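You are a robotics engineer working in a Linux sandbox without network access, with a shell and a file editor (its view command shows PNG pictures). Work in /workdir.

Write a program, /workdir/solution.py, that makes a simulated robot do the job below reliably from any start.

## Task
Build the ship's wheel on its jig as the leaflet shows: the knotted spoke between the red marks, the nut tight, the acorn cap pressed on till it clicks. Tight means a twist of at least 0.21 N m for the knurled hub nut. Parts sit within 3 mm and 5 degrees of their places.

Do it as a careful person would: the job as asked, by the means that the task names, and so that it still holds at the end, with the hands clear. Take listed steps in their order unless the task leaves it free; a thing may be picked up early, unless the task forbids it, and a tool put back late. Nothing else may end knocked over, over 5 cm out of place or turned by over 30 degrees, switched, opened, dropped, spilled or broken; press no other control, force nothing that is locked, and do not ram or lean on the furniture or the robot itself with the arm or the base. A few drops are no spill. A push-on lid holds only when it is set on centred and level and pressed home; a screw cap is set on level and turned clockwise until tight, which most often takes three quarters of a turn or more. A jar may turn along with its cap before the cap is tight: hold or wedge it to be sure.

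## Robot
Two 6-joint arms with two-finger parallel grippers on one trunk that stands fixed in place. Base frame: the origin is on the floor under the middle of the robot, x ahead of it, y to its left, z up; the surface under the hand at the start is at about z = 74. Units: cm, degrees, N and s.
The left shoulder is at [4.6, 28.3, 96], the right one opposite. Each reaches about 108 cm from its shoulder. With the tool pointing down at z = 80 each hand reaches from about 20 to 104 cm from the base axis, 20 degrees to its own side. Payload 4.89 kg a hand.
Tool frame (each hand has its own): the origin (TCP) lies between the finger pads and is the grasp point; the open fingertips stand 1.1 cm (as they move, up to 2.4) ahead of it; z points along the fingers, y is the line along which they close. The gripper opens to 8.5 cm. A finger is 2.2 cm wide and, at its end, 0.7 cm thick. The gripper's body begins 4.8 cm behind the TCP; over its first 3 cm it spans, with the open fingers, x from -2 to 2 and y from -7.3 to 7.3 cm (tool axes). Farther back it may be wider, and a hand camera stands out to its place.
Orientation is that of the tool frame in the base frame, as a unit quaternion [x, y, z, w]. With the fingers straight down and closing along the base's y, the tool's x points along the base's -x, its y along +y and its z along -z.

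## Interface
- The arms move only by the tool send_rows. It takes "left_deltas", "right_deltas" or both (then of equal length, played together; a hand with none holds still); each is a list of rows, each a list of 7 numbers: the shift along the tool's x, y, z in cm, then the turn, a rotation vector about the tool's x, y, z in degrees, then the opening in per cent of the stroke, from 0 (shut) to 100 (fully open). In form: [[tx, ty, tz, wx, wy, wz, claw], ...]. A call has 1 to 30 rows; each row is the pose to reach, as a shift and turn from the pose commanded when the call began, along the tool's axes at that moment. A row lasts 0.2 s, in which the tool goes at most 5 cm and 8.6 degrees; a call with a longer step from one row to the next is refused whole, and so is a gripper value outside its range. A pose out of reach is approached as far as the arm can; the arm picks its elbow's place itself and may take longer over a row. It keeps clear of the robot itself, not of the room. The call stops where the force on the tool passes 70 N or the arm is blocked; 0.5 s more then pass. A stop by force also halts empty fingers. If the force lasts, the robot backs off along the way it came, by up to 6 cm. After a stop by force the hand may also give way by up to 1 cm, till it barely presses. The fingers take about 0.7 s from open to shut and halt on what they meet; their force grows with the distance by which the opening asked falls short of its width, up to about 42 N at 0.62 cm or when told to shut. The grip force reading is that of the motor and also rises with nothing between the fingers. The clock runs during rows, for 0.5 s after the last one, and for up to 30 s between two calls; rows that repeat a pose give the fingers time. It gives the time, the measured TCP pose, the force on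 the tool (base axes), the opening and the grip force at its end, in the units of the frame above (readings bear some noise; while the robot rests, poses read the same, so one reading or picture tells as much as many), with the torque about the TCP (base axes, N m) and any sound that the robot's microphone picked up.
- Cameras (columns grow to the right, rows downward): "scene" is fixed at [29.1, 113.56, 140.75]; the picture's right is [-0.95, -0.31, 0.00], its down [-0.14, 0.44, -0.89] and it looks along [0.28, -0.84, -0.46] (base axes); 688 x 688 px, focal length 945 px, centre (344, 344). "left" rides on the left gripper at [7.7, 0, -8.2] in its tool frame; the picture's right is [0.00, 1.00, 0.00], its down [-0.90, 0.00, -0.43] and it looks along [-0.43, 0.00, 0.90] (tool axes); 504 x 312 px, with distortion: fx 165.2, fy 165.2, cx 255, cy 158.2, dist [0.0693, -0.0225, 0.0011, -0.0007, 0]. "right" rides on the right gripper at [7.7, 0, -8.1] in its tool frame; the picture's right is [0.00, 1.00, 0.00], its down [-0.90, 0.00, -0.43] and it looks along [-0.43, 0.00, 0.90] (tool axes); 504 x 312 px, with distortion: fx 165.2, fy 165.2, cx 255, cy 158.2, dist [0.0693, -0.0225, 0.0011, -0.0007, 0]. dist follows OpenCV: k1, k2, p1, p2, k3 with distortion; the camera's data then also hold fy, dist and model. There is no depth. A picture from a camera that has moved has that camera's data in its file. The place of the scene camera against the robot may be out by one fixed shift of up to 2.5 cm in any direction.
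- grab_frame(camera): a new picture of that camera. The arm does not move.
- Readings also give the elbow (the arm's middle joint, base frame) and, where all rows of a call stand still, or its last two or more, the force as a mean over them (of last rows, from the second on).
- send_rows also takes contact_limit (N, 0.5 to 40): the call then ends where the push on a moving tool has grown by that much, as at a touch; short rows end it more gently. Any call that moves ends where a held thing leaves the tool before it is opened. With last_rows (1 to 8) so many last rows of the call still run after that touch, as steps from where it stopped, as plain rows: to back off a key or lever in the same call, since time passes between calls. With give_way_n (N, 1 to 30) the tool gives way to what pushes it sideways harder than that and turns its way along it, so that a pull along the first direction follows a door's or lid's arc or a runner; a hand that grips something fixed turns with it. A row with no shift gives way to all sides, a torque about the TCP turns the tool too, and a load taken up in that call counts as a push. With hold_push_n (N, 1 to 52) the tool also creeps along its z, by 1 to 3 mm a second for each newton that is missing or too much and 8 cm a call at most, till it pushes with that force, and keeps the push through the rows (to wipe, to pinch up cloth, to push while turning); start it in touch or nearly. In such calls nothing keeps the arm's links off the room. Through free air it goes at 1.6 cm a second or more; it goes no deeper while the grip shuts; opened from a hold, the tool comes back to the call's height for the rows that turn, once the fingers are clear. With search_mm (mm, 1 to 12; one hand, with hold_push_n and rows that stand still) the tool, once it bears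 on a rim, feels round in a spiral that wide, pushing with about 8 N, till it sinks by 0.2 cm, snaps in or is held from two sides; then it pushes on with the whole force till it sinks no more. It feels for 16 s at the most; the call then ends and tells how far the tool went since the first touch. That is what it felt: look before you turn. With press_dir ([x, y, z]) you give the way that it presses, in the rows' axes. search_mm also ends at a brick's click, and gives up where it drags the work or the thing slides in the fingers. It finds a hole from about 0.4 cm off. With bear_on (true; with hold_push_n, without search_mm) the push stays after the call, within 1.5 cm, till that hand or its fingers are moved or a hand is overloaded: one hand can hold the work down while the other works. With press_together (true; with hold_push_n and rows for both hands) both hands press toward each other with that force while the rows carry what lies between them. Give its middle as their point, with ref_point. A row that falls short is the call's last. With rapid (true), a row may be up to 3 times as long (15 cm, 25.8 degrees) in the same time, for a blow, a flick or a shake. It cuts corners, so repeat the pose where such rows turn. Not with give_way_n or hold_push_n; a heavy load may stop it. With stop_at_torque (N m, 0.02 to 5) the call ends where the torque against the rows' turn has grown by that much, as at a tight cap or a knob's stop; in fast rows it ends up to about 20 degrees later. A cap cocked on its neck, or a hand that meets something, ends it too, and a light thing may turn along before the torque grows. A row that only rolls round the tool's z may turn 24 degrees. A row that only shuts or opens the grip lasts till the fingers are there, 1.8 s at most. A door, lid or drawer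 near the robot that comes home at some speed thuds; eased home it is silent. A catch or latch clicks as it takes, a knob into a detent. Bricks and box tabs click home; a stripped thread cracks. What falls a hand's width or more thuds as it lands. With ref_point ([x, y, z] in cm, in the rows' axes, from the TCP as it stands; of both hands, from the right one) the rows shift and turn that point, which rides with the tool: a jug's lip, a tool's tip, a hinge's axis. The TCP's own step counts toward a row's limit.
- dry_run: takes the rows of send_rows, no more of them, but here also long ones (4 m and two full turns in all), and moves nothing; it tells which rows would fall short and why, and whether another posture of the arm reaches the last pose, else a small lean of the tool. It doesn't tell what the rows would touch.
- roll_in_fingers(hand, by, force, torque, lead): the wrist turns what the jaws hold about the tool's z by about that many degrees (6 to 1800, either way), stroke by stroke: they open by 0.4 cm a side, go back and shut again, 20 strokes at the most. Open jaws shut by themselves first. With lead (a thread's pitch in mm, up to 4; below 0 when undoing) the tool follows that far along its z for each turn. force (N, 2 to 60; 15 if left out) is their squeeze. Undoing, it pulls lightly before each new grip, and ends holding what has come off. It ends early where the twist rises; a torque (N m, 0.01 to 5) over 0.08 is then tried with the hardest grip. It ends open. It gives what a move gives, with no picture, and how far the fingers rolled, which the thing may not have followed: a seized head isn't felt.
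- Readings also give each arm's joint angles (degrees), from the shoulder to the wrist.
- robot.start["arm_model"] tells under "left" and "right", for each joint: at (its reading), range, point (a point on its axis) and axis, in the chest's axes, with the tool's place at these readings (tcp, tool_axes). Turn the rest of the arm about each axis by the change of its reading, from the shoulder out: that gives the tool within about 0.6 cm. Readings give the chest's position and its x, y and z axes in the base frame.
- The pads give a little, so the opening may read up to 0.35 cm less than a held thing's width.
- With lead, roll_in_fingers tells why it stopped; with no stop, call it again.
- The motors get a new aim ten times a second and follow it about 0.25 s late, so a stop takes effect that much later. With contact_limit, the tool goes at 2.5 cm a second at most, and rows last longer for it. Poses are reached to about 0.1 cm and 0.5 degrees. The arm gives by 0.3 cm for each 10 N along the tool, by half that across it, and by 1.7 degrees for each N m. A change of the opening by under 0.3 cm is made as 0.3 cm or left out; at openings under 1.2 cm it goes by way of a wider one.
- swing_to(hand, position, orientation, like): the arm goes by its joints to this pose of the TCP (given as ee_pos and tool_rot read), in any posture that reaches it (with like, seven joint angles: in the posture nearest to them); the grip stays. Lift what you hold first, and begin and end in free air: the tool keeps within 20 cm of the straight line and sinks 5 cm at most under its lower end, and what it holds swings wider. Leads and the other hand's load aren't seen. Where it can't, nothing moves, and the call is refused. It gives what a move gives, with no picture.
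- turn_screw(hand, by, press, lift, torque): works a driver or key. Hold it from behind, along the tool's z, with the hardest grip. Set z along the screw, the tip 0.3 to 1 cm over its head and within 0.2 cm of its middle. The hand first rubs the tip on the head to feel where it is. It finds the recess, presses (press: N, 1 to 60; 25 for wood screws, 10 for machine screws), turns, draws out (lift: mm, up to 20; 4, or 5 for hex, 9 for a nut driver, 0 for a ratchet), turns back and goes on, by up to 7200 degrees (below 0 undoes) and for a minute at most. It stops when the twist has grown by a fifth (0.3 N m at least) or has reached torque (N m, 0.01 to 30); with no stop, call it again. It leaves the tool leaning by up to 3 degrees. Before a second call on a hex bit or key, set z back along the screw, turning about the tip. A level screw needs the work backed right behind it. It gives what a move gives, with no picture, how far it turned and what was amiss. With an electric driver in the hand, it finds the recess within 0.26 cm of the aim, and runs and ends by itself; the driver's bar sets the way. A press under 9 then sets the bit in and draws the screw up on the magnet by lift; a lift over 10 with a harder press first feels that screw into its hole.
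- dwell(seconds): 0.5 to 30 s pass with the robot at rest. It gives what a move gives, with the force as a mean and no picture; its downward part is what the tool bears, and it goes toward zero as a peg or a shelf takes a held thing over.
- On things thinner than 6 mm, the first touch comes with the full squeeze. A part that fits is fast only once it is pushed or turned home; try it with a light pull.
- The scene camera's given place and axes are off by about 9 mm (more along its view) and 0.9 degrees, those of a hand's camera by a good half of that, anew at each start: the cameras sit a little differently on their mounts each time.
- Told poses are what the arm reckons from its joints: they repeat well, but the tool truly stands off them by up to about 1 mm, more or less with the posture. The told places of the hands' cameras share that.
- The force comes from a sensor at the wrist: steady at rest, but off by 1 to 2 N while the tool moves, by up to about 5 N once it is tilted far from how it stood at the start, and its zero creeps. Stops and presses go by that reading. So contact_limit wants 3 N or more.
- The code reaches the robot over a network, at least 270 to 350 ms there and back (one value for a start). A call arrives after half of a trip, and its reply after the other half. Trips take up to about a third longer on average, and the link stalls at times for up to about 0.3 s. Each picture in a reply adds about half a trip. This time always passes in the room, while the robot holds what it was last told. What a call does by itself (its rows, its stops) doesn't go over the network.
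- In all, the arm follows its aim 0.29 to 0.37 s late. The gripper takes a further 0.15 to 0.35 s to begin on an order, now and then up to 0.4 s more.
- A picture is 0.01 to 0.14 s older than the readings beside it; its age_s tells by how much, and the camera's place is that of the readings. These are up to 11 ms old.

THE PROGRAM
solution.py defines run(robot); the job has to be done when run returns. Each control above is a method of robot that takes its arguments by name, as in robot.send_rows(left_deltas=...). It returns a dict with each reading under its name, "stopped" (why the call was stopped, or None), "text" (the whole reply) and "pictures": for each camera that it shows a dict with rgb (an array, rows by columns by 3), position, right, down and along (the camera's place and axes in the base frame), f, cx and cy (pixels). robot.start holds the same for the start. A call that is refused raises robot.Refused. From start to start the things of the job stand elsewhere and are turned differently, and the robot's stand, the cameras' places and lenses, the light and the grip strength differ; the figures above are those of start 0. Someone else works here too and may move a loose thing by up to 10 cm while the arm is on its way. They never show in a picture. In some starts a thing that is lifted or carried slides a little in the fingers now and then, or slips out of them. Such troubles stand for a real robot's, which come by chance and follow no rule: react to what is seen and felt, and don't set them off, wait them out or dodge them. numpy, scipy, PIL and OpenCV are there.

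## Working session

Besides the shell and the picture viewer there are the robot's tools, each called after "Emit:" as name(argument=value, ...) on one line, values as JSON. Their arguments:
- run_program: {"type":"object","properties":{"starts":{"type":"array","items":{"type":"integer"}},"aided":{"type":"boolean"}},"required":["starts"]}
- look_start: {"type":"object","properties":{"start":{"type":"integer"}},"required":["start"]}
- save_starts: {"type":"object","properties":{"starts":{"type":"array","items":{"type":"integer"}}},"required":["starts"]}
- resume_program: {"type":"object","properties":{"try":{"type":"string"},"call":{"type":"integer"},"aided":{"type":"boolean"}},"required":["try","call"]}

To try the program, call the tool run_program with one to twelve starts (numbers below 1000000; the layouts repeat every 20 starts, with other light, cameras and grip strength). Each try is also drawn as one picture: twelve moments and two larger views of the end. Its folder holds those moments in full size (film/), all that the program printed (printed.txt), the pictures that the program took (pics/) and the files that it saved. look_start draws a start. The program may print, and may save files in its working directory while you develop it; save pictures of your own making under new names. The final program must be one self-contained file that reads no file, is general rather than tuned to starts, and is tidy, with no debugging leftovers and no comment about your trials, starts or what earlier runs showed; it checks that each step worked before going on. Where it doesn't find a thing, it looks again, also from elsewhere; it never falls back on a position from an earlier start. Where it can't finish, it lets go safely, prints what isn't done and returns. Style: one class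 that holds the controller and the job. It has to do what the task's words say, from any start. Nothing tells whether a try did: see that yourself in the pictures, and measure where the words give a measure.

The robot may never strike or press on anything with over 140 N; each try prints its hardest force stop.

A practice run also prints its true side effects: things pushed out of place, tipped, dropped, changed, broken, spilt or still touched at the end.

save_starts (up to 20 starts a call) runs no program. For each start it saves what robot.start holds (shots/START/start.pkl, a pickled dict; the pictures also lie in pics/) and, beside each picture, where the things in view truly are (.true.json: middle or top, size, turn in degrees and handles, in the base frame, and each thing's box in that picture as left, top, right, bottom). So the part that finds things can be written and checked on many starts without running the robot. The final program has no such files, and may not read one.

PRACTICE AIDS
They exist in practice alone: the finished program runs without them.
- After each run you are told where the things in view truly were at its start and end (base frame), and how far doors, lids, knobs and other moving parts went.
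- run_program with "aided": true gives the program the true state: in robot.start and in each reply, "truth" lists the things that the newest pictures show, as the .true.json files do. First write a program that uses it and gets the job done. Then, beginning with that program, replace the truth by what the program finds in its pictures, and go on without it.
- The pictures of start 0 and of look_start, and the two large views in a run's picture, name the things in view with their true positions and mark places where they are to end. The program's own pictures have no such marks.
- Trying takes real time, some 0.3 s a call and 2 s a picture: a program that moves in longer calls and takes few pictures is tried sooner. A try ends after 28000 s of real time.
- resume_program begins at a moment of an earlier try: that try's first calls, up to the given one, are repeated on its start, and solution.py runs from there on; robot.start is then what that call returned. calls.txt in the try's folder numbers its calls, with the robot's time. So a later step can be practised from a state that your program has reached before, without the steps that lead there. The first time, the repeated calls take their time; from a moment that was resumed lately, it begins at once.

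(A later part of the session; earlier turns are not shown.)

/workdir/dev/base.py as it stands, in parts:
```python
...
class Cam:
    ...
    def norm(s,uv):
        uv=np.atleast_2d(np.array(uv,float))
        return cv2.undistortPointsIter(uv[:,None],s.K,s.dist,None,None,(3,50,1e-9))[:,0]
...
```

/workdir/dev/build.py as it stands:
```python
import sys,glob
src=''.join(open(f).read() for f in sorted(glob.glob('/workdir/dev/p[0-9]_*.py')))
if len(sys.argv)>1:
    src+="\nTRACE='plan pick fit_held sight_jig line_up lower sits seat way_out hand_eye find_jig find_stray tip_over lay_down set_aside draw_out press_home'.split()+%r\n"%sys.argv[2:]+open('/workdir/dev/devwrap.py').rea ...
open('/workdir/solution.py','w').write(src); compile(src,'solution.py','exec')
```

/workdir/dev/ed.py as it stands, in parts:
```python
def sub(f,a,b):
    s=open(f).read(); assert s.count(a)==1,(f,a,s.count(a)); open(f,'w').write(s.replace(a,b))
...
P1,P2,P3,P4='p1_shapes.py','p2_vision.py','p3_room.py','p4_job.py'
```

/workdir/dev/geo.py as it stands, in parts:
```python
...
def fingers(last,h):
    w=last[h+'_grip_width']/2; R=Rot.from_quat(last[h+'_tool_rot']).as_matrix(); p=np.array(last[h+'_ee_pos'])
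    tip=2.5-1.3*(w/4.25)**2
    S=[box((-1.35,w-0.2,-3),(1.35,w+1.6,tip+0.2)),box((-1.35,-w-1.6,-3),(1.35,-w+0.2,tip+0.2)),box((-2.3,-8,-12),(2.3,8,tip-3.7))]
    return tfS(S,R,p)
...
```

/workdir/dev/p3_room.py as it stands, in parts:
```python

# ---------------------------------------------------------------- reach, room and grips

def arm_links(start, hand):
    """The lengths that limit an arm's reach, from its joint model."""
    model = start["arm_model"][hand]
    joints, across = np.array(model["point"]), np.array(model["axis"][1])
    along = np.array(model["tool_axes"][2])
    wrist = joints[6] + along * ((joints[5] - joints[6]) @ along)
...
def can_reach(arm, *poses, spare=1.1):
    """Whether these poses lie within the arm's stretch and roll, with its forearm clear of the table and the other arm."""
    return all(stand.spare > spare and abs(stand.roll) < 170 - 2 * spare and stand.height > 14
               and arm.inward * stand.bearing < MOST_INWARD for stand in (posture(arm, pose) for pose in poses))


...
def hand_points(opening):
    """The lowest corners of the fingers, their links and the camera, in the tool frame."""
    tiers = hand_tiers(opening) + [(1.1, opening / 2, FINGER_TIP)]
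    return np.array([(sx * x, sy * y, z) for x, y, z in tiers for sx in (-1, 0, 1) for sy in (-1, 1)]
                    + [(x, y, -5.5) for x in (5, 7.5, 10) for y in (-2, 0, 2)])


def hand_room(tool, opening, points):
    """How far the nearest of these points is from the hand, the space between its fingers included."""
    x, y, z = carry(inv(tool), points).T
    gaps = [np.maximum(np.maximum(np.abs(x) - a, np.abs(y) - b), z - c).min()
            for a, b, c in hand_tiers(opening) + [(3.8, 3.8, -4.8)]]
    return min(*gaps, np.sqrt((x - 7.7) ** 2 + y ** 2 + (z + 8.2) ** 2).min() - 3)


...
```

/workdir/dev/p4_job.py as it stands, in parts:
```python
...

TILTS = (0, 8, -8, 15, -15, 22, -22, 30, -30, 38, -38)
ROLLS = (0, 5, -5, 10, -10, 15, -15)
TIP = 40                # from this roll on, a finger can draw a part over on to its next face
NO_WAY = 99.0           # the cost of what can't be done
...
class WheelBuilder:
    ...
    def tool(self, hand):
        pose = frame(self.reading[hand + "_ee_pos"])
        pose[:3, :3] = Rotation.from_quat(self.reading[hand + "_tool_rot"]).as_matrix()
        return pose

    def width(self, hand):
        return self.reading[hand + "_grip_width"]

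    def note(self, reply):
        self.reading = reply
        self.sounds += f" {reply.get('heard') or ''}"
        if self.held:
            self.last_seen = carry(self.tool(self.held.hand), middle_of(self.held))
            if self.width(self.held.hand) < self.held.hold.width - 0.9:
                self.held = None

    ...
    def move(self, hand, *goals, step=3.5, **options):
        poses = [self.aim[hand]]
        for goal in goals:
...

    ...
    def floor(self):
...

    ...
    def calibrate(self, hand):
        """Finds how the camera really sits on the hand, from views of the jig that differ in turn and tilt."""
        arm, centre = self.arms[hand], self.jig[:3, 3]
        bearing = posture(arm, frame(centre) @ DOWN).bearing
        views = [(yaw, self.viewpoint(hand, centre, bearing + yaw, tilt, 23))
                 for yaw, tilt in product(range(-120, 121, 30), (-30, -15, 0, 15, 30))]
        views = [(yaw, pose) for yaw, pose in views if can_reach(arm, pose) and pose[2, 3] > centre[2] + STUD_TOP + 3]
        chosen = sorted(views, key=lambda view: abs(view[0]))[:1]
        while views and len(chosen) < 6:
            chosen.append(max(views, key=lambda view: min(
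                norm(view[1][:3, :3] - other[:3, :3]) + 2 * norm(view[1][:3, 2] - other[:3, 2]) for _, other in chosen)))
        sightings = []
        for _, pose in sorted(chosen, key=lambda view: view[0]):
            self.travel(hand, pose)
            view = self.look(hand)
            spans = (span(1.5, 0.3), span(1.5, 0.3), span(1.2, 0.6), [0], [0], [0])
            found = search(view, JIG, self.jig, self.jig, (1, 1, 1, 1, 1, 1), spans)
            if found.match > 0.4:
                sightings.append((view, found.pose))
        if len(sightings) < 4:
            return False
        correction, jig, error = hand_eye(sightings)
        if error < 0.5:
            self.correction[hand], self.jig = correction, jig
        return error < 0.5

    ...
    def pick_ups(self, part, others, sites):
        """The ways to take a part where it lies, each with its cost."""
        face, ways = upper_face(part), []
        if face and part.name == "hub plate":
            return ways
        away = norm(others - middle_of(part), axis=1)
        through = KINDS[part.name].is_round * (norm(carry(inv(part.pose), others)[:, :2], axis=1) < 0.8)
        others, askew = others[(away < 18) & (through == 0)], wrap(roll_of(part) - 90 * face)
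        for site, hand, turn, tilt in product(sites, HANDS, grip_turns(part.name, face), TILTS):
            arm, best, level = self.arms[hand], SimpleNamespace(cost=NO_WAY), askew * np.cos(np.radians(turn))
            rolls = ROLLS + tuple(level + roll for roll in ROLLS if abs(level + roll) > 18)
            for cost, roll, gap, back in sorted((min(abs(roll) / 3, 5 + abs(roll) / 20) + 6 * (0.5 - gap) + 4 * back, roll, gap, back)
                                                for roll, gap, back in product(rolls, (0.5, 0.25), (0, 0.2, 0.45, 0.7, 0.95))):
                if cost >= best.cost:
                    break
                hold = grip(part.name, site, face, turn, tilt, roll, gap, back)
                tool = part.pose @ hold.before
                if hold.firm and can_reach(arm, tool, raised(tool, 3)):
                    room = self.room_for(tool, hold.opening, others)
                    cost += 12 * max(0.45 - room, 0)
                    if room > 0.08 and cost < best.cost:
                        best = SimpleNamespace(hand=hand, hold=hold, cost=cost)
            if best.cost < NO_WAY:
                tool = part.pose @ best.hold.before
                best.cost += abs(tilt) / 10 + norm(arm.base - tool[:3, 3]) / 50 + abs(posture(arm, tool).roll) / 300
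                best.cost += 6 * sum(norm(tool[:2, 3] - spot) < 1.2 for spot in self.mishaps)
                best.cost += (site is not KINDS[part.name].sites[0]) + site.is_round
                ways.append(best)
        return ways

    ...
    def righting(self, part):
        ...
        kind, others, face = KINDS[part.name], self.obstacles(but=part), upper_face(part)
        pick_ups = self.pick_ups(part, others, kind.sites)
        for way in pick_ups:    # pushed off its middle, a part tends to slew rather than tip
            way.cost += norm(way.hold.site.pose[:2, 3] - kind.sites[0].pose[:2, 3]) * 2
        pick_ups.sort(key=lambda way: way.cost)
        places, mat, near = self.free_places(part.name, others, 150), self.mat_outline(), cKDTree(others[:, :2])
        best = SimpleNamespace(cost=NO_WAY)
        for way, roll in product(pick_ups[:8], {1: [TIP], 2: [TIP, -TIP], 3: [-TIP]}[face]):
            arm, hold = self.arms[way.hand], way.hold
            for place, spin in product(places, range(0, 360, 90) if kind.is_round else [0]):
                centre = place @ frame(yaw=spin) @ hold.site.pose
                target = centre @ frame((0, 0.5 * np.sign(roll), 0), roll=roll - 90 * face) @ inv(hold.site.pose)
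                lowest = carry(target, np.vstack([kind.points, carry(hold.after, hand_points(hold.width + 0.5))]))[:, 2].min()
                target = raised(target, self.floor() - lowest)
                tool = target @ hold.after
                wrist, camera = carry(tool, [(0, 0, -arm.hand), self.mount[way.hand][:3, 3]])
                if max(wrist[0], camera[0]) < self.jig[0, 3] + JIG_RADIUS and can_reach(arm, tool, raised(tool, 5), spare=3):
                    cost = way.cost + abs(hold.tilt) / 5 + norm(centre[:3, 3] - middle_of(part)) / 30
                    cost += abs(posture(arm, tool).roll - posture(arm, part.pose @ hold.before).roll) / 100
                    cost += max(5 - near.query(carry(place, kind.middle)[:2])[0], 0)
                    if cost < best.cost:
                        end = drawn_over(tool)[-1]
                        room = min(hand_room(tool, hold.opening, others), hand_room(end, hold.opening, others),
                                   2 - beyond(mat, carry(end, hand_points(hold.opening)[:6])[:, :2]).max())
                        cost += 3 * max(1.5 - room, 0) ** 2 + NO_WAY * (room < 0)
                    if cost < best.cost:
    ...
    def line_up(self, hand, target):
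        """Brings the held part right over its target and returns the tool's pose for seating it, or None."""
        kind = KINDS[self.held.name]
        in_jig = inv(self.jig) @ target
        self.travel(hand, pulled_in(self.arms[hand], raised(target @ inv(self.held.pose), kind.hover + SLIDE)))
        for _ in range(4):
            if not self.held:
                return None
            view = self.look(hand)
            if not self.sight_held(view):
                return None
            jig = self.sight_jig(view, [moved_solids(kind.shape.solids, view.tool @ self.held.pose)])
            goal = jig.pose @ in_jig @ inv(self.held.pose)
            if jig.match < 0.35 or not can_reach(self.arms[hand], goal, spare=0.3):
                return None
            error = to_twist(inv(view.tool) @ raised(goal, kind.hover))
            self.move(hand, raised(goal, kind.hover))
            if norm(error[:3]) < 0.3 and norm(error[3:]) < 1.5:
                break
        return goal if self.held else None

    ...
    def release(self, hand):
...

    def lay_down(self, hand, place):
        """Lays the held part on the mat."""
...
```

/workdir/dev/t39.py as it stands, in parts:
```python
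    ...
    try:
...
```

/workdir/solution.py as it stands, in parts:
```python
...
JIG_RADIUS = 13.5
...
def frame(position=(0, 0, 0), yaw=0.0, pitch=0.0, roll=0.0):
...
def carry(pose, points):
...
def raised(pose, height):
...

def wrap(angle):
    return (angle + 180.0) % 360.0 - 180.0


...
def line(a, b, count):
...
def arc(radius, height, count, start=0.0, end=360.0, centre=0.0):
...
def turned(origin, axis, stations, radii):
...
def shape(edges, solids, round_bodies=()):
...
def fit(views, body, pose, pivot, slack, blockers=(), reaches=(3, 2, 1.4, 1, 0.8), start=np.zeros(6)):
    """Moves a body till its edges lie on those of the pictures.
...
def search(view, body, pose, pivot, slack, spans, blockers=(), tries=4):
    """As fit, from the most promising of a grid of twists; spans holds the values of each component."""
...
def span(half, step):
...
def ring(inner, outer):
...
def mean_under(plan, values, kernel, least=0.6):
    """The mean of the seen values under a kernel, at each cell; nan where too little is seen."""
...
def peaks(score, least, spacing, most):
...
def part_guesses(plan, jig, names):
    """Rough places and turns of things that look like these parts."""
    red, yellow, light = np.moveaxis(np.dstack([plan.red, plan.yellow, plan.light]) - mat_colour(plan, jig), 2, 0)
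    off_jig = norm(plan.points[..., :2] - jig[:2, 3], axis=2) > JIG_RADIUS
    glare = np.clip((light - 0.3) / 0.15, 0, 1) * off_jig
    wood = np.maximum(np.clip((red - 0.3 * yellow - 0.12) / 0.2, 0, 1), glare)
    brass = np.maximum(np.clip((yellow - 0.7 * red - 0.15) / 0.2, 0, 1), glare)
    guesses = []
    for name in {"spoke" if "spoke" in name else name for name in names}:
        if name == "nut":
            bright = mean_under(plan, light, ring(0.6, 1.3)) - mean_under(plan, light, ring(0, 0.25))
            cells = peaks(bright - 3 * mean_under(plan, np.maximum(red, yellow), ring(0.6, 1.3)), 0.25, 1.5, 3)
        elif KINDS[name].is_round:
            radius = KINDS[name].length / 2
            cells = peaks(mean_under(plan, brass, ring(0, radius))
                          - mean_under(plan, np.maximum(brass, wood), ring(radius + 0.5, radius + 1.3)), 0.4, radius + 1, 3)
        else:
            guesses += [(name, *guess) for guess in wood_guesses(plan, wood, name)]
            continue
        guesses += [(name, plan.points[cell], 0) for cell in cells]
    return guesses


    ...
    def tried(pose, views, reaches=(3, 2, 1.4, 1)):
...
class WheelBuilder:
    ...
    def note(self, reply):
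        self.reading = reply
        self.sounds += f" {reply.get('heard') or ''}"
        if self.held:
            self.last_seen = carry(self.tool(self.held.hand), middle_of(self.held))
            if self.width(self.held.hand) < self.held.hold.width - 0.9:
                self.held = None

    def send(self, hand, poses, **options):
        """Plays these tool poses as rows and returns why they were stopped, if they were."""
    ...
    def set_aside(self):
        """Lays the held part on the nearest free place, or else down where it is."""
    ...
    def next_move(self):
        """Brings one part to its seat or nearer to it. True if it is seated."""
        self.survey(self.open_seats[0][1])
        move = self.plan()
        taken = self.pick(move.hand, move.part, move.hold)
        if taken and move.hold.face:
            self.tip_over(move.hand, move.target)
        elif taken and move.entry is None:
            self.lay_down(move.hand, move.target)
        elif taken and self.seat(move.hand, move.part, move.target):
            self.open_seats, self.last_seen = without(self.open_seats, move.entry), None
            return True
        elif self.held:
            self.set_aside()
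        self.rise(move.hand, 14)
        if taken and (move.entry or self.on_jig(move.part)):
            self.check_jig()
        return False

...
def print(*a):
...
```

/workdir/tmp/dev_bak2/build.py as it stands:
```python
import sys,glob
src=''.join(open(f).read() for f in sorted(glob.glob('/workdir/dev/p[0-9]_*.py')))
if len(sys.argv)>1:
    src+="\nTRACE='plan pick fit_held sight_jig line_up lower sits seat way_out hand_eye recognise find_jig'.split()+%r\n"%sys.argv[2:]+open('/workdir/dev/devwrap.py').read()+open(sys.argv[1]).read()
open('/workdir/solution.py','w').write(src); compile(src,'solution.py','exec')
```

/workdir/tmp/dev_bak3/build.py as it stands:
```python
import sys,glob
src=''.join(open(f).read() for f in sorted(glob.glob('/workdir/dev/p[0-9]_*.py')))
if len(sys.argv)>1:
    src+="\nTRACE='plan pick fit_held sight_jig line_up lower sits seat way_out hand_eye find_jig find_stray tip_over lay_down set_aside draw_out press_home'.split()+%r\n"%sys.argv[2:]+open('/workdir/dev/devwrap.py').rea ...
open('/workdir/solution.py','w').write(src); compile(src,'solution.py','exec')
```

```bash
cd /workdir/dev && rm -rf ../tmp/dev_bak4 && mkdir ../tmp/dev_bak4 && cp p[0-9]_*.py ../tmp/dev_bak4/ && python3 build.py && (python3 -m pyflakes ../solution.py 2>&1 | head); for f in p[0-9]_*.py; do awk -v f=$f 'length>120{print f":"NR": ("length") "$0}' $f; done; cat ed.py; df -h /workdir | tail -1; du -sh ../runs
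```

```text
python3.13: No module named pyflakes
p1_shapes.py:154: (121)     fork = [(-1.78, 0), (1.78, 0), (1.78, 1.35), (1.06, 1.35), (1.06, 0.78), (-1.06, 0.78), (-1.06, 1.35), (-1.78, 1.35)]
p1_shapes.py:170: (124)     notched = [(8.39, 0.05), (13.24, 0.05), (13.24, 1.8), (11.83, 1.8), (11.83, 0.91), (9.3, 0.91), (9.3, 1.8), (8.39, 1.8)]
p1_shapes.py:209: (124)     return shape([arc(4.19, 0.31, 56), arc(4.19, 0.08, 32), arc(1.45, 1.42, 24), arc(1.45, 0.34, 16), arc(0.515, 1.42, 16)],
p1_shapes.py:221: (125)                  [turned((0, 0, 0), (0, 0, 1), [0.3, 0.55, 0.8, 1.05], 0.88), turned((0, 0, 1.27), (0, 0, 0), [0, 1], 0.88)])
p1_shapes.py:227: (121)     finger = [((-1.2, half - 0.08, -3), (1.2, half + 0.85, tip)), ((-1.3, half + 0.3, -4), (1.3, half + 1.6, tip - 2.0)),
p2_vision.py:258: (135)         half = [(2.3, 0.8), (4.6, 0.8), (5, 0.6), (6.6, 0.8), (8.3, 0.6), (8.4, 1), (13.2, 1), (13.3, 0.55), (16.2, 0.85), (17.5, 0.4)]
p2_vision.py:309: (124)                           - mean_under(plan, np.maximum(brass, wood), ring(radius + 0.5, radius + 1.3)), 0.4, radius + 1, 3)
p2_vision.py:320: (125)     handle, neck = (np.array([carry(pose, (x, 0, 0.92)) + y * side for x in np.linspace(*ends, 9) for y in span(0.45, 0.15)])
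p2_vision.py:325: (133)     pale = (cord[:, 0] - cord[:, 1] < 0.55 * np.percentile(wood[:, 0] - wood[:, 1], 70)) & (cord[:, 1] > np.median(wood[:, 1]) + 0.4)
p2_vision.py:339: (123)     return search(view, kind.shape, pose, pivot, (1, 1, 0.04, 0.3, 0.3, 1e-3 if kind.is_round else 10), spans, blockers, 2)
p2_vision.py:435: (122)     marks = np.array([(x, y, 0) for x, y in product(span(13, 0.2), span(4, 0.2)) if 5 < x < 8 - 1.6 * abs(y) or x > 11.7])
p2_vision.py:456: (122)         evidence = (cv2.morphologyEx(light, cv2.MORPH_BLACKHAT, np.ones((13, 13))) - 0.4) * (1 - cv2.blur(wood, (15, 15)))
p2_vision.py:565: (122)         results += [tried(found.pose, views, (1.4, 1, 0.8)) for found in sorted(fits, key=lambda found: -found.worth)[:6]]
p2_vision.py:584: (121)     best = max((fit(views, kind.shape, jig @ pose, jig @ pose, (0.3, 0.3, 0.1, 1, 1, 1e-3), blockers) for pose in poses),
p2_vision.py:598: (124)     return frame(middle, np.degrees(np.arctan2(pose[0, 2], -pose[1, 2])), 0, 90 if toppled else angle) @ frame(-kind.middle)
p3_room.py:35: (123)     """Whether these poses lie within the arm's stretch and roll, with its forearm clear of the table and the other arm."""
p3_room.py:63: (121)     """The hand as a stack of boxes that widen toward the wrist: half their size along x and y, and their end along z."""
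p3_room.py:65: (130)     return [(1.1, half + 0.75, FINGER_TIP), (1.1, half + 1.3, 1.8), (1.3, half + 1.6, 0.2), (2, half + 2.8, -1.6), (2, 7.3, -4.8)]
p3_room.py:128: (123)     (cos_tilt, cos_roll), (sin_tilt, sin_roll) = np.cos(np.radians([tilt, roll])), np.abs(np.sin(np.radians([tilt, roll])))
p4_job.py:169: (121)                 norm(view[1][:3, :3] - other[:3, :3]) + 2 * norm(view[1][:3, 2] - other[:3, 2]) for _, other in chosen)))
p4_job.py:270: (134)             for cost, roll, gap, back in sorted((min(abs(roll) / 3, 5 + abs(roll) / 20) + 6 * (0.5 - gap) + 4 * back, roll, gap, back)
p4_job.py:271: (127)                                                 for roll, gap, back in product(rolls, (0.5, 0.25), (0, 0.2, 0.45, 0.7, 0.95))):
p4_job.py:307: (122)         pairs = [SimpleNamespace(cost=up.cost + down.cost, hand=up.hand, hold=up.hold, spin=down.hold.turn - up.hold.turn)
p4_job.py:353: (126)                 lowest = carry(target, np.vstack([kind.points, carry(hold.after, hand_points(hold.width + 0.5))]))[:, 2].min()
p4_job.py:357: (125)                 if max(wrist[0], camera[0]) < self.jig[0, 3] + JIG_RADIUS and can_reach(arm, tool, raised(tool, 5), spare=3):
p4_job.py:384: (121)         matched = [(i, j) for i, j in zip(*linear_sum_assignment(costs)) if seats[j][0] == step or self.astray(parts[i])]
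p4_job.py:420: (125)         self.held = SimpleNamespace(name=part.name, hand=hand, hold=hold, pose=inv(self.tool(hand)) @ goal @ inv(hold.after))
p4_job.py:524: (121)             if can_reach(self.arms[hand], tool, raised(tool, 3)) and hand_room(tool, self.width(hand) + 1, others) > 0.3:
def sub(f,a,b):
    s=open(f).read(); assert s.count(a)==1,(f,a,s.count(a)); open(f,'w').write(s.replace(a,b))
def between(f,a,b,new):
    s=open(f).read(); i=s.index(a); j=s.index(b,i); open(f,'w').write(s[:i]+new+s[j:])
P1,P2,P3,P4='p1_shapes.py','p2_vision.py','p3_room.py','p4_job.py'
/dev/vda        252G  5.7G   76G   7% /
3.6G	../runs
```

```bash
cd /workdir/dev && cat > /tmp/e.py <<'E'
from ed import *
sub(P1,'''    fork = [(-1.78, 0), (1.78, 0), (1.78, 1.35), (1.06, 1.35), (1.06, 0.78), (-1.06, 0.78), (-1.06, 1.35), (-1.78, 1.35)]
''','''    fork = [(-1.78, 0), (1.78, 0), (1.78, 1.35), (1.06, 1.35),
            (1.06, 0.78), (-1.06, 0.78), (-1.06, 1.35), (-1.78, 1.35)]
''')
sub(P1,'''(11.83, 1.8), (11.83, 0.91), (9.3''','''(11.83, 1.8),
               (11.83, 0.91), (9.3''')
sub(P1,'''    return shape([arc(4.19, 0.31, 56), arc(4.19, 0.08, 32), arc(1.45, 1.42, 24), arc(1.45, 0.34, 16), arc(0.515, 1.42, 16)],
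''','''    return shape([arc(4.19, 0.31, 56), arc(4.19, 0.08, 32),
                  arc(1.45, 1.42, 24), arc(1.45, 0.34, 16), arc(0.515, 1.42, 16)],
''')
sub(P1,'''1.05], 0.88), turned((0, 0, 1.27)''','''1.05], 0.88),
                  turned((0, 0, 1.27)''')
sub(P1,'''half + 0.85, tip)), ((-1.3''','''half + 0.85, tip)),
              ((-1.3''')
sub(P2,'''(8.3, 0.6), (8.4, 1), (13.2''','''(8.3, 0.6),
                (8.4, 1), (13.2''')
sub(P2,'''            cells = peaks(mean_under(plan, brass, ring(0, radius))
                          - mean_under(plan, np.maximum(brass, wood), ring(radius + 0.5, radius + 1.3)), 0.4, radius + 1, 3)
''','''            around = mean_under(plan, np.maximum(brass, wood), ring(radius + 0.5, radius + 1.3))
            cells = peaks(mean_under(plan, brass, ring(0, radius)) - around, 0.4, radius + 1, 3)
''')
sub(P2,'''    handle, neck = (np.array([carry(pose, (x, 0, 0.92)) + y * side for x in np.linspace(*ends, 9) for y in span(0.45, 0.15)])
''','''    handle, neck = (np.array([carry(pose, (x, 0, 0.92)) + y * side
                              for x in np.linspace(*ends, 9) for y in span(0.45, 0.15)])
''')
sub(P2,'''    pale = (cord[:, 0] - cord[:, 1] < 0.55 * np.percentile(wood[:, 0] - wood[:, 1], 70)) & (cord[:, 1] > np.median(wood[:, 1]) + 0.4)
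    return bool(pale.mean() > 0.4)
''','''    less_red = cord[:, 0] - cord[:, 1] < 0.55 * np.percentile(wood[:, 0] - wood[:, 1], 70)
    lighter = cord[:, 1] > np.median(wood[:, 1]) + 0.4
    return bool(np.mean(less_red & lighter) > 0.4)
''')
sub(P2,'''    return search(view, kind.shape, pose, pivot, (1, 1, 0.04, 0.3, 0.3, 1e-3 if kind.is_round else 10), spans, blockers, 2)
''','''    slack = (1, 1, 0.04, 0.3, 0.3, 1e-3 if kind.is_round else 10)
    return search(view, kind.shape, pose, pivot, slack, spans, blockers, tries=2)
''')
sub(P2,'''span(4, 0.2)) if 5 < x''','''span(4, 0.2))
                      if 5 < x''')
sub(P2,'''        evidence = (cv2.morphologyEx(light, cv2.MORPH_BLACKHAT, np.ones((13, 13))) - 0.4) * (1 - cv2.blur(wood, (15, 15)))
''','''        hole = cv2.morphologyEx(light, cv2.MORPH_BLACKHAT, np.ones((13, 13)))
        evidence = (hole - 0.4) * (1 - cv2.blur(wood, (15, 15)))
''')
sub(P2,'''        results += [tried(found.pose, views, (1.4, 1, 0.8)) for found in sorted(fits, key=lambda found: -found.worth)[:6]]
''','''        fits.sort(key=lambda found: -found.worth)
        results += [tried(found.pose, views, (1.4, 1, 0.8)) for found in fits[:6]]
''')
sub(P2,'''    best = max((fit(views, kind.shape, jig @ pose, jig @ pose, (0.3, 0.3, 0.1, 1, 1, 1e-3), blockers) for pose in poses),
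               key=lambda found: found.match * (found.count > 25))
''','''    fits = [fit(views, kind.shape, jig @ pose, jig @ pose, (0.3, 0.3, 0.1, 1, 1, 1e-3), blockers) for pose in poses]
    best = max(fits, key=lambda found: found.match * (found.count > 25))
''')
sub(P2,'''    return frame(middle, np.degrees(np.arctan2(pose[0, 2], -pose[1, 2])), 0, 90 if toppled else angle) @ frame(-kind.middle)
''','''    yaw = np.degrees(np.arctan2(pose[0, 2], -pose[1, 2]))
    return frame(middle, yaw, roll=90 if toppled else angle) @ frame(-kind.middle)
''')
sub(P3,'''"""Whether these poses lie within the arm's stretch and roll, with its forearm clear of the table and the other arm."""''','''"""Whether these poses lie within the arm's stretch and roll, and keep it clear of the table and the other arm."""''')
sub(P3,'''"""The hand as a stack of boxes that widen toward the wrist: half their size along x and y, and their end along z."""''','''"""The hand as boxes that widen toward the wrist: half their size along x and y, and their end along z."""''')
sub(P3,'''(1.3, half + 1.6, 0.2), (2, half''','''(1.3, half + 1.6, 0.2),
            (2, half''')
sub(P3,'''    (cos_tilt, cos_roll), (sin_tilt, sin_roll) = np.cos(np.radians([tilt, roll])), np.abs(np.sin(np.radians([tilt, roll])))
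''','''    angles = np.radians(np.abs([tilt, roll]))
    (cos_tilt, cos_roll), (sin_tilt, sin_roll) = np.cos(angles), np.sin(angles)
''')
sub(P4,'''            chosen.append(max(views, key=lambda view: min(
                norm(view[1][:3, :3] - other[:3, :3]) + 2 * norm(view[1][:3, 2] - other[:3, 2]) for _, other in chosen)))
''','''            chosen.append(max(views, key=lambda view: min(turned_apart(view[1], other) for _, other in chosen)))
''')
sub(P1,'''def wrap(angle):''','''def turned_apart(pose, other):
    """How much two poses differ in turn, a difference in lean counting most."""
    return norm(pose[:3, :3] - other[:3, :3]) + 2 * norm(pose[:3, 2] - other[:3, 2])


def wrap(angle):''')
sub(P4,'''            rolls = ROLLS + tuple(level + roll for roll in ROLLS if abs(level + roll) > 18)
            for cost, roll, gap, back in sorted((min(abs(roll) / 3, 5 + abs(roll) / 20) + 6 * (0.5 - gap) + 4 * back, roll, gap, back)
                                                for roll, gap, back in product(rolls, (0.5, 0.25), (0, 0.2, 0.45, 0.7, 0.95))):
''','''            for cost, roll, gap, back in concessions(level):
''')
open(P3,'a').write('''

def concessions(level):
    """What a grip may give up where room is short, cheapest first: its cost, then grip's roll, gap and back.

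    level is the roll at which the fingers would close along a level line.
    """
    rolls = ROLLS + tuple(level + roll for roll in ROLLS if abs(level + roll) > 18)
    return sorted((min(abs(roll) / 3, 5 + abs(roll) / 20) + 6 * (0.5 - gap) + 4 * back, roll, gap, back)
                  for roll, gap, back in product(rolls, (0.5, 0.25), (0, 0.2, 0.45, 0.7, 0.95)))
''')
sub(P4,'ROLLS = (0, 5, -5, 10, -10, 15, -15)\n','')
sub(P4,'TILTS = (0, 8, -8, 15, -15, 22, -22, 30, -30, 38, -38)\n','')
sub(P3,'''reach, room and grips

''','''reach, room and grips

TILTS = (0, 8, -8, 15, -15, 22, -22, 30, -30, 38, -38)
ROLLS = (0, 5, -5, 10, -10, 15, -15)


''')
sub(P4,'''hand=up.hand, hold=up.hold, spin=down''','''hand=up.hand, hold=up.hold,
                                 spin=down''')
sub(P4,'''            arm, hold = self.arms[way.hand], way.hold
''','''            arm, hold = self.arms[way.hand], way.hold
            load = np.vstack([kind.points, carry(hold.after, hand_points(hold.width + 0.5))])
''')
sub(P4,'''                lowest = carry(target, np.vstack([kind.points, carry(hold.after, hand_points(hold.width + 0.5))]))[:, 2].min()
                target = raised(target, self.floor() - lowest)
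''','''                target = raised(target, self.floor() - carry(target, load)[:, 2].min())
''')
sub(P4,'''                wrist, camera = carry(tool, [(0, 0, -arm.hand), self.mount[way.hand][:3, 3]])
                if max(wrist[0], camera[0]) < self.jig[0, 3] + JIG_RADIUS and can_reach(arm, tool, raised(tool, 5), spare=3):
''','''                farthest = carry(tool, [(0, 0, -arm.hand), self.mount[way.hand][:3, 3]])[:, 0].max()
                if farthest < self.jig[0, 3] + JIG_RADIUS and can_reach(arm, tool, raised(tool, 5), spare=3):
''')
sub(P4,'''zip(*linear_sum_assignment(costs)) if seats''','''zip(*linear_sum_assignment(costs))
                   if seats''')
sub(P4,'''        self.held = SimpleNamespace(name=part.name, hand=hand, hold=hold, pose=inv(self.tool(hand)) @ goal @ inv(hold.after))
''','''        in_hand = inv(self.tool(hand)) @ goal @ inv(hold.after)
        self.held = SimpleNamespace(name=part.name, hand=hand, hold=hold, pose=in_hand)
''')
sub(P4,'''            if can_reach(self.arms[hand], tool, raised(tool, 3)) and hand_room(tool, self.width(hand) + 1, others) > 0.3:
                return self.lay_down(hand, place)
        self.move(hand, raised(self.aim[hand], self.floor() - here[2, 3]), step=0.25, contact_limit=6)
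        return self.release(hand)
''','''            room = hand_room(tool, self.width(hand) + 1, others)
            if room > 0.3 and can_reach(self.arms[hand], tool, raised(tool, 3)):
                self.lay_down(hand, place)
                return
        self.move(hand, raised(self.aim[hand], self.floor() - here[2, 3]), step=0.25, contact_limit=6)
        self.release(hand)
''')
sub(P4,'''        for _ in range(4):
            self.note(self.robot.roll_in_fingers''','''        for _ in range(5):
            self.note(self.robot.roll_in_fingers''')
E
PYTHONPATH=. python3 /tmp/e.py; tail -c 300 p3_room.py | cat -A | tail -4; head -3 p4_job.py | cat -A; python3 build.py; awk 'length>120' ../solution.py; grep -n -B3 -A3 'def concessions' ../solution.py; grep -n -B4 -A10 'the controller and the job' ../solution.py; python3 t9.py 0 13; python3 t39.py 0 '4003*'
```

```text
    """$
    rolls = ROLLS + tuple(level + roll for roll in ROLLS if abs(level + roll) > 18)$
    return sorted((min(abs(roll) / 3, 5 + abs(roll) / 20) + 6 * (0.5 - gap) + 4 * back, roll, gap, back)$
                  for roll, gap, back in product(rolls, (0.5, 0.25), (0, 0.2, 0.45, 0.7, 0.95)))$
$
$
# ---------------------------------------------------------------- the controller and the job$
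1048-                           firm=depth + 0.6 * sin_tilt >= least)
1049-
1050-
1051:def concessions(level):
1052-    """What a grip may give up where room is short, cheapest first: its cost, then grip's roll, gap and back.
1053-
1054-    level is the roll at which the fingers would close along a level line.
1057-    return sorted((min(abs(roll) / 3, 5 + abs(roll) / 20) + 6 * (0.5 - gap) + 4 * back, roll, gap, back)
1058-                  for roll, gap, back in product(rolls, (0.5, 0.25), (0, 0.2, 0.45, 0.7, 0.95)))
1059-
1060-
1061:# ---------------------------------------------------------------- the controller and the job
1062-
1063-TIP = 40                # from this roll on, a finger can draw a part over on to its next face
1064-NO_WAY = 99.0           # the cost of what can't be done
1065-PATIENCE = 10           # so many moves in a row that seat nothing end the job
1066-SLIDE = 1.4             # room is left for a part to slide this far in the fingers
1067-# Places on the mat to look at, in the jig's frame.
1068-LOOKOUTS = [(-3, 25), (8, 27), (-3, -25), (8, -27)]
1069-
1070-
1071-class Stuck(Exception):
0 19 kR sL sL sL sL sL sL sL rR rR rR rR rR rR rR rR hL nR cL 15s
13 19 kLt15 sL sL sL sL sL sL sLr-10>RELAY(13) sLt15 rR rRt8 rRt22 rRt-30>RELAY(16) rLt-30(7) rR rR rLt8 rRt38r-5(9) hL nL cLr5 34s
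4003_172 spoke lean166J z78.1: T4 r s0 t0 r0 b0 2s
```

```bash
cd /workdir/dev && cat > /tmp/e.py <<'E'
from ed import *
sub(P4,'''self.held.hold.width - 0.9:
                self.held = None
''','''self.held.hold.width - 0.9:
                print(f"The {self.held.name} has slipped out of the fingers.")
                self.held = None
''')
sub(P4,'''        elif self.held:
            self.set_aside()
''','''        elif self.held:
            print(f"The {self.held.name} can't be seated as it is held, so it is laid down to be taken anew.")
            self.set_aside()
''')
E
PYTHONPATH=. python3 /tmp/e.py; python3 build.py; md5sum ../solution.py; grep -n 'open(\|pickle\|truth\|DEV' ../solution.py; tail -50 ../solution.py
```

```text
d325a5d723633743a98cc5a3ac5647e0  ../solution.py
                self.locate_jig()
                if not self.calibrate(hand):
                    raise Stuck(f"the {hand} camera doesn't show the jig clearly")
        for x, y in sorted(LOOKOUTS, key=lambda spot: spot[1] * (1 if "left" in self.parked else -1)):
            self.take_stock(self.look_at(carry(self.jig, (x, y, 0)), 25), set(KINDS))

    def next_move(self):
        """Brings one part to its seat or nearer to it. True if it is seated."""
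        self.survey(self.open_seats[0][1])
        move = self.plan()
        taken = self.pick(move.hand, move.part, move.hold)
        if taken and move.hold.face:
            self.tip_over(move.hand, move.target)
        elif taken and move.entry is None:
            self.lay_down(move.hand, move.target)
        elif taken and self.seat(move.hand, move.part, move.target):
            self.open_seats, self.last_seen = without(self.open_seats, move.entry), None
            return True
        elif self.held:
            print(f"The {self.held.name} can't be seated as it is held, so it is laid down to be taken anew.")
            self.set_aside()
        self.rise(move.hand, 14)
        if taken and (move.entry or self.on_jig(move.part)):
            self.check_jig()
        return False

    def check_jig(self):
        """Looks whether the jig still stands where it stood."""
        found = self.sight_jig(self.look_at(self.jig[:3, 3], 30))
        if found.match < 0.4:
            self.locate_jig()

    def build(self):
        try:
            self.prepare()
            while self.open_seats:
                if not any(self.next_move() for _ in range(PATIENCE)):
                    raise Stuck("too many moves in a row went wrong")
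            print("The wheel is built: the nut is tight and the cap has clicked on.")
        except (Stuck, self.robot.Refused) as trouble:
            print(f"Stopped: {trouble}. Not done: {', '.join(name for _, name, _ in self.open_seats)}.")
        with suppress(self.robot.Refused):
            if self.held:
                self.set_aside()
            for hand in HANDS:
                self.park(hand)


def run(robot):
    WheelBuilder(robot).build()
```

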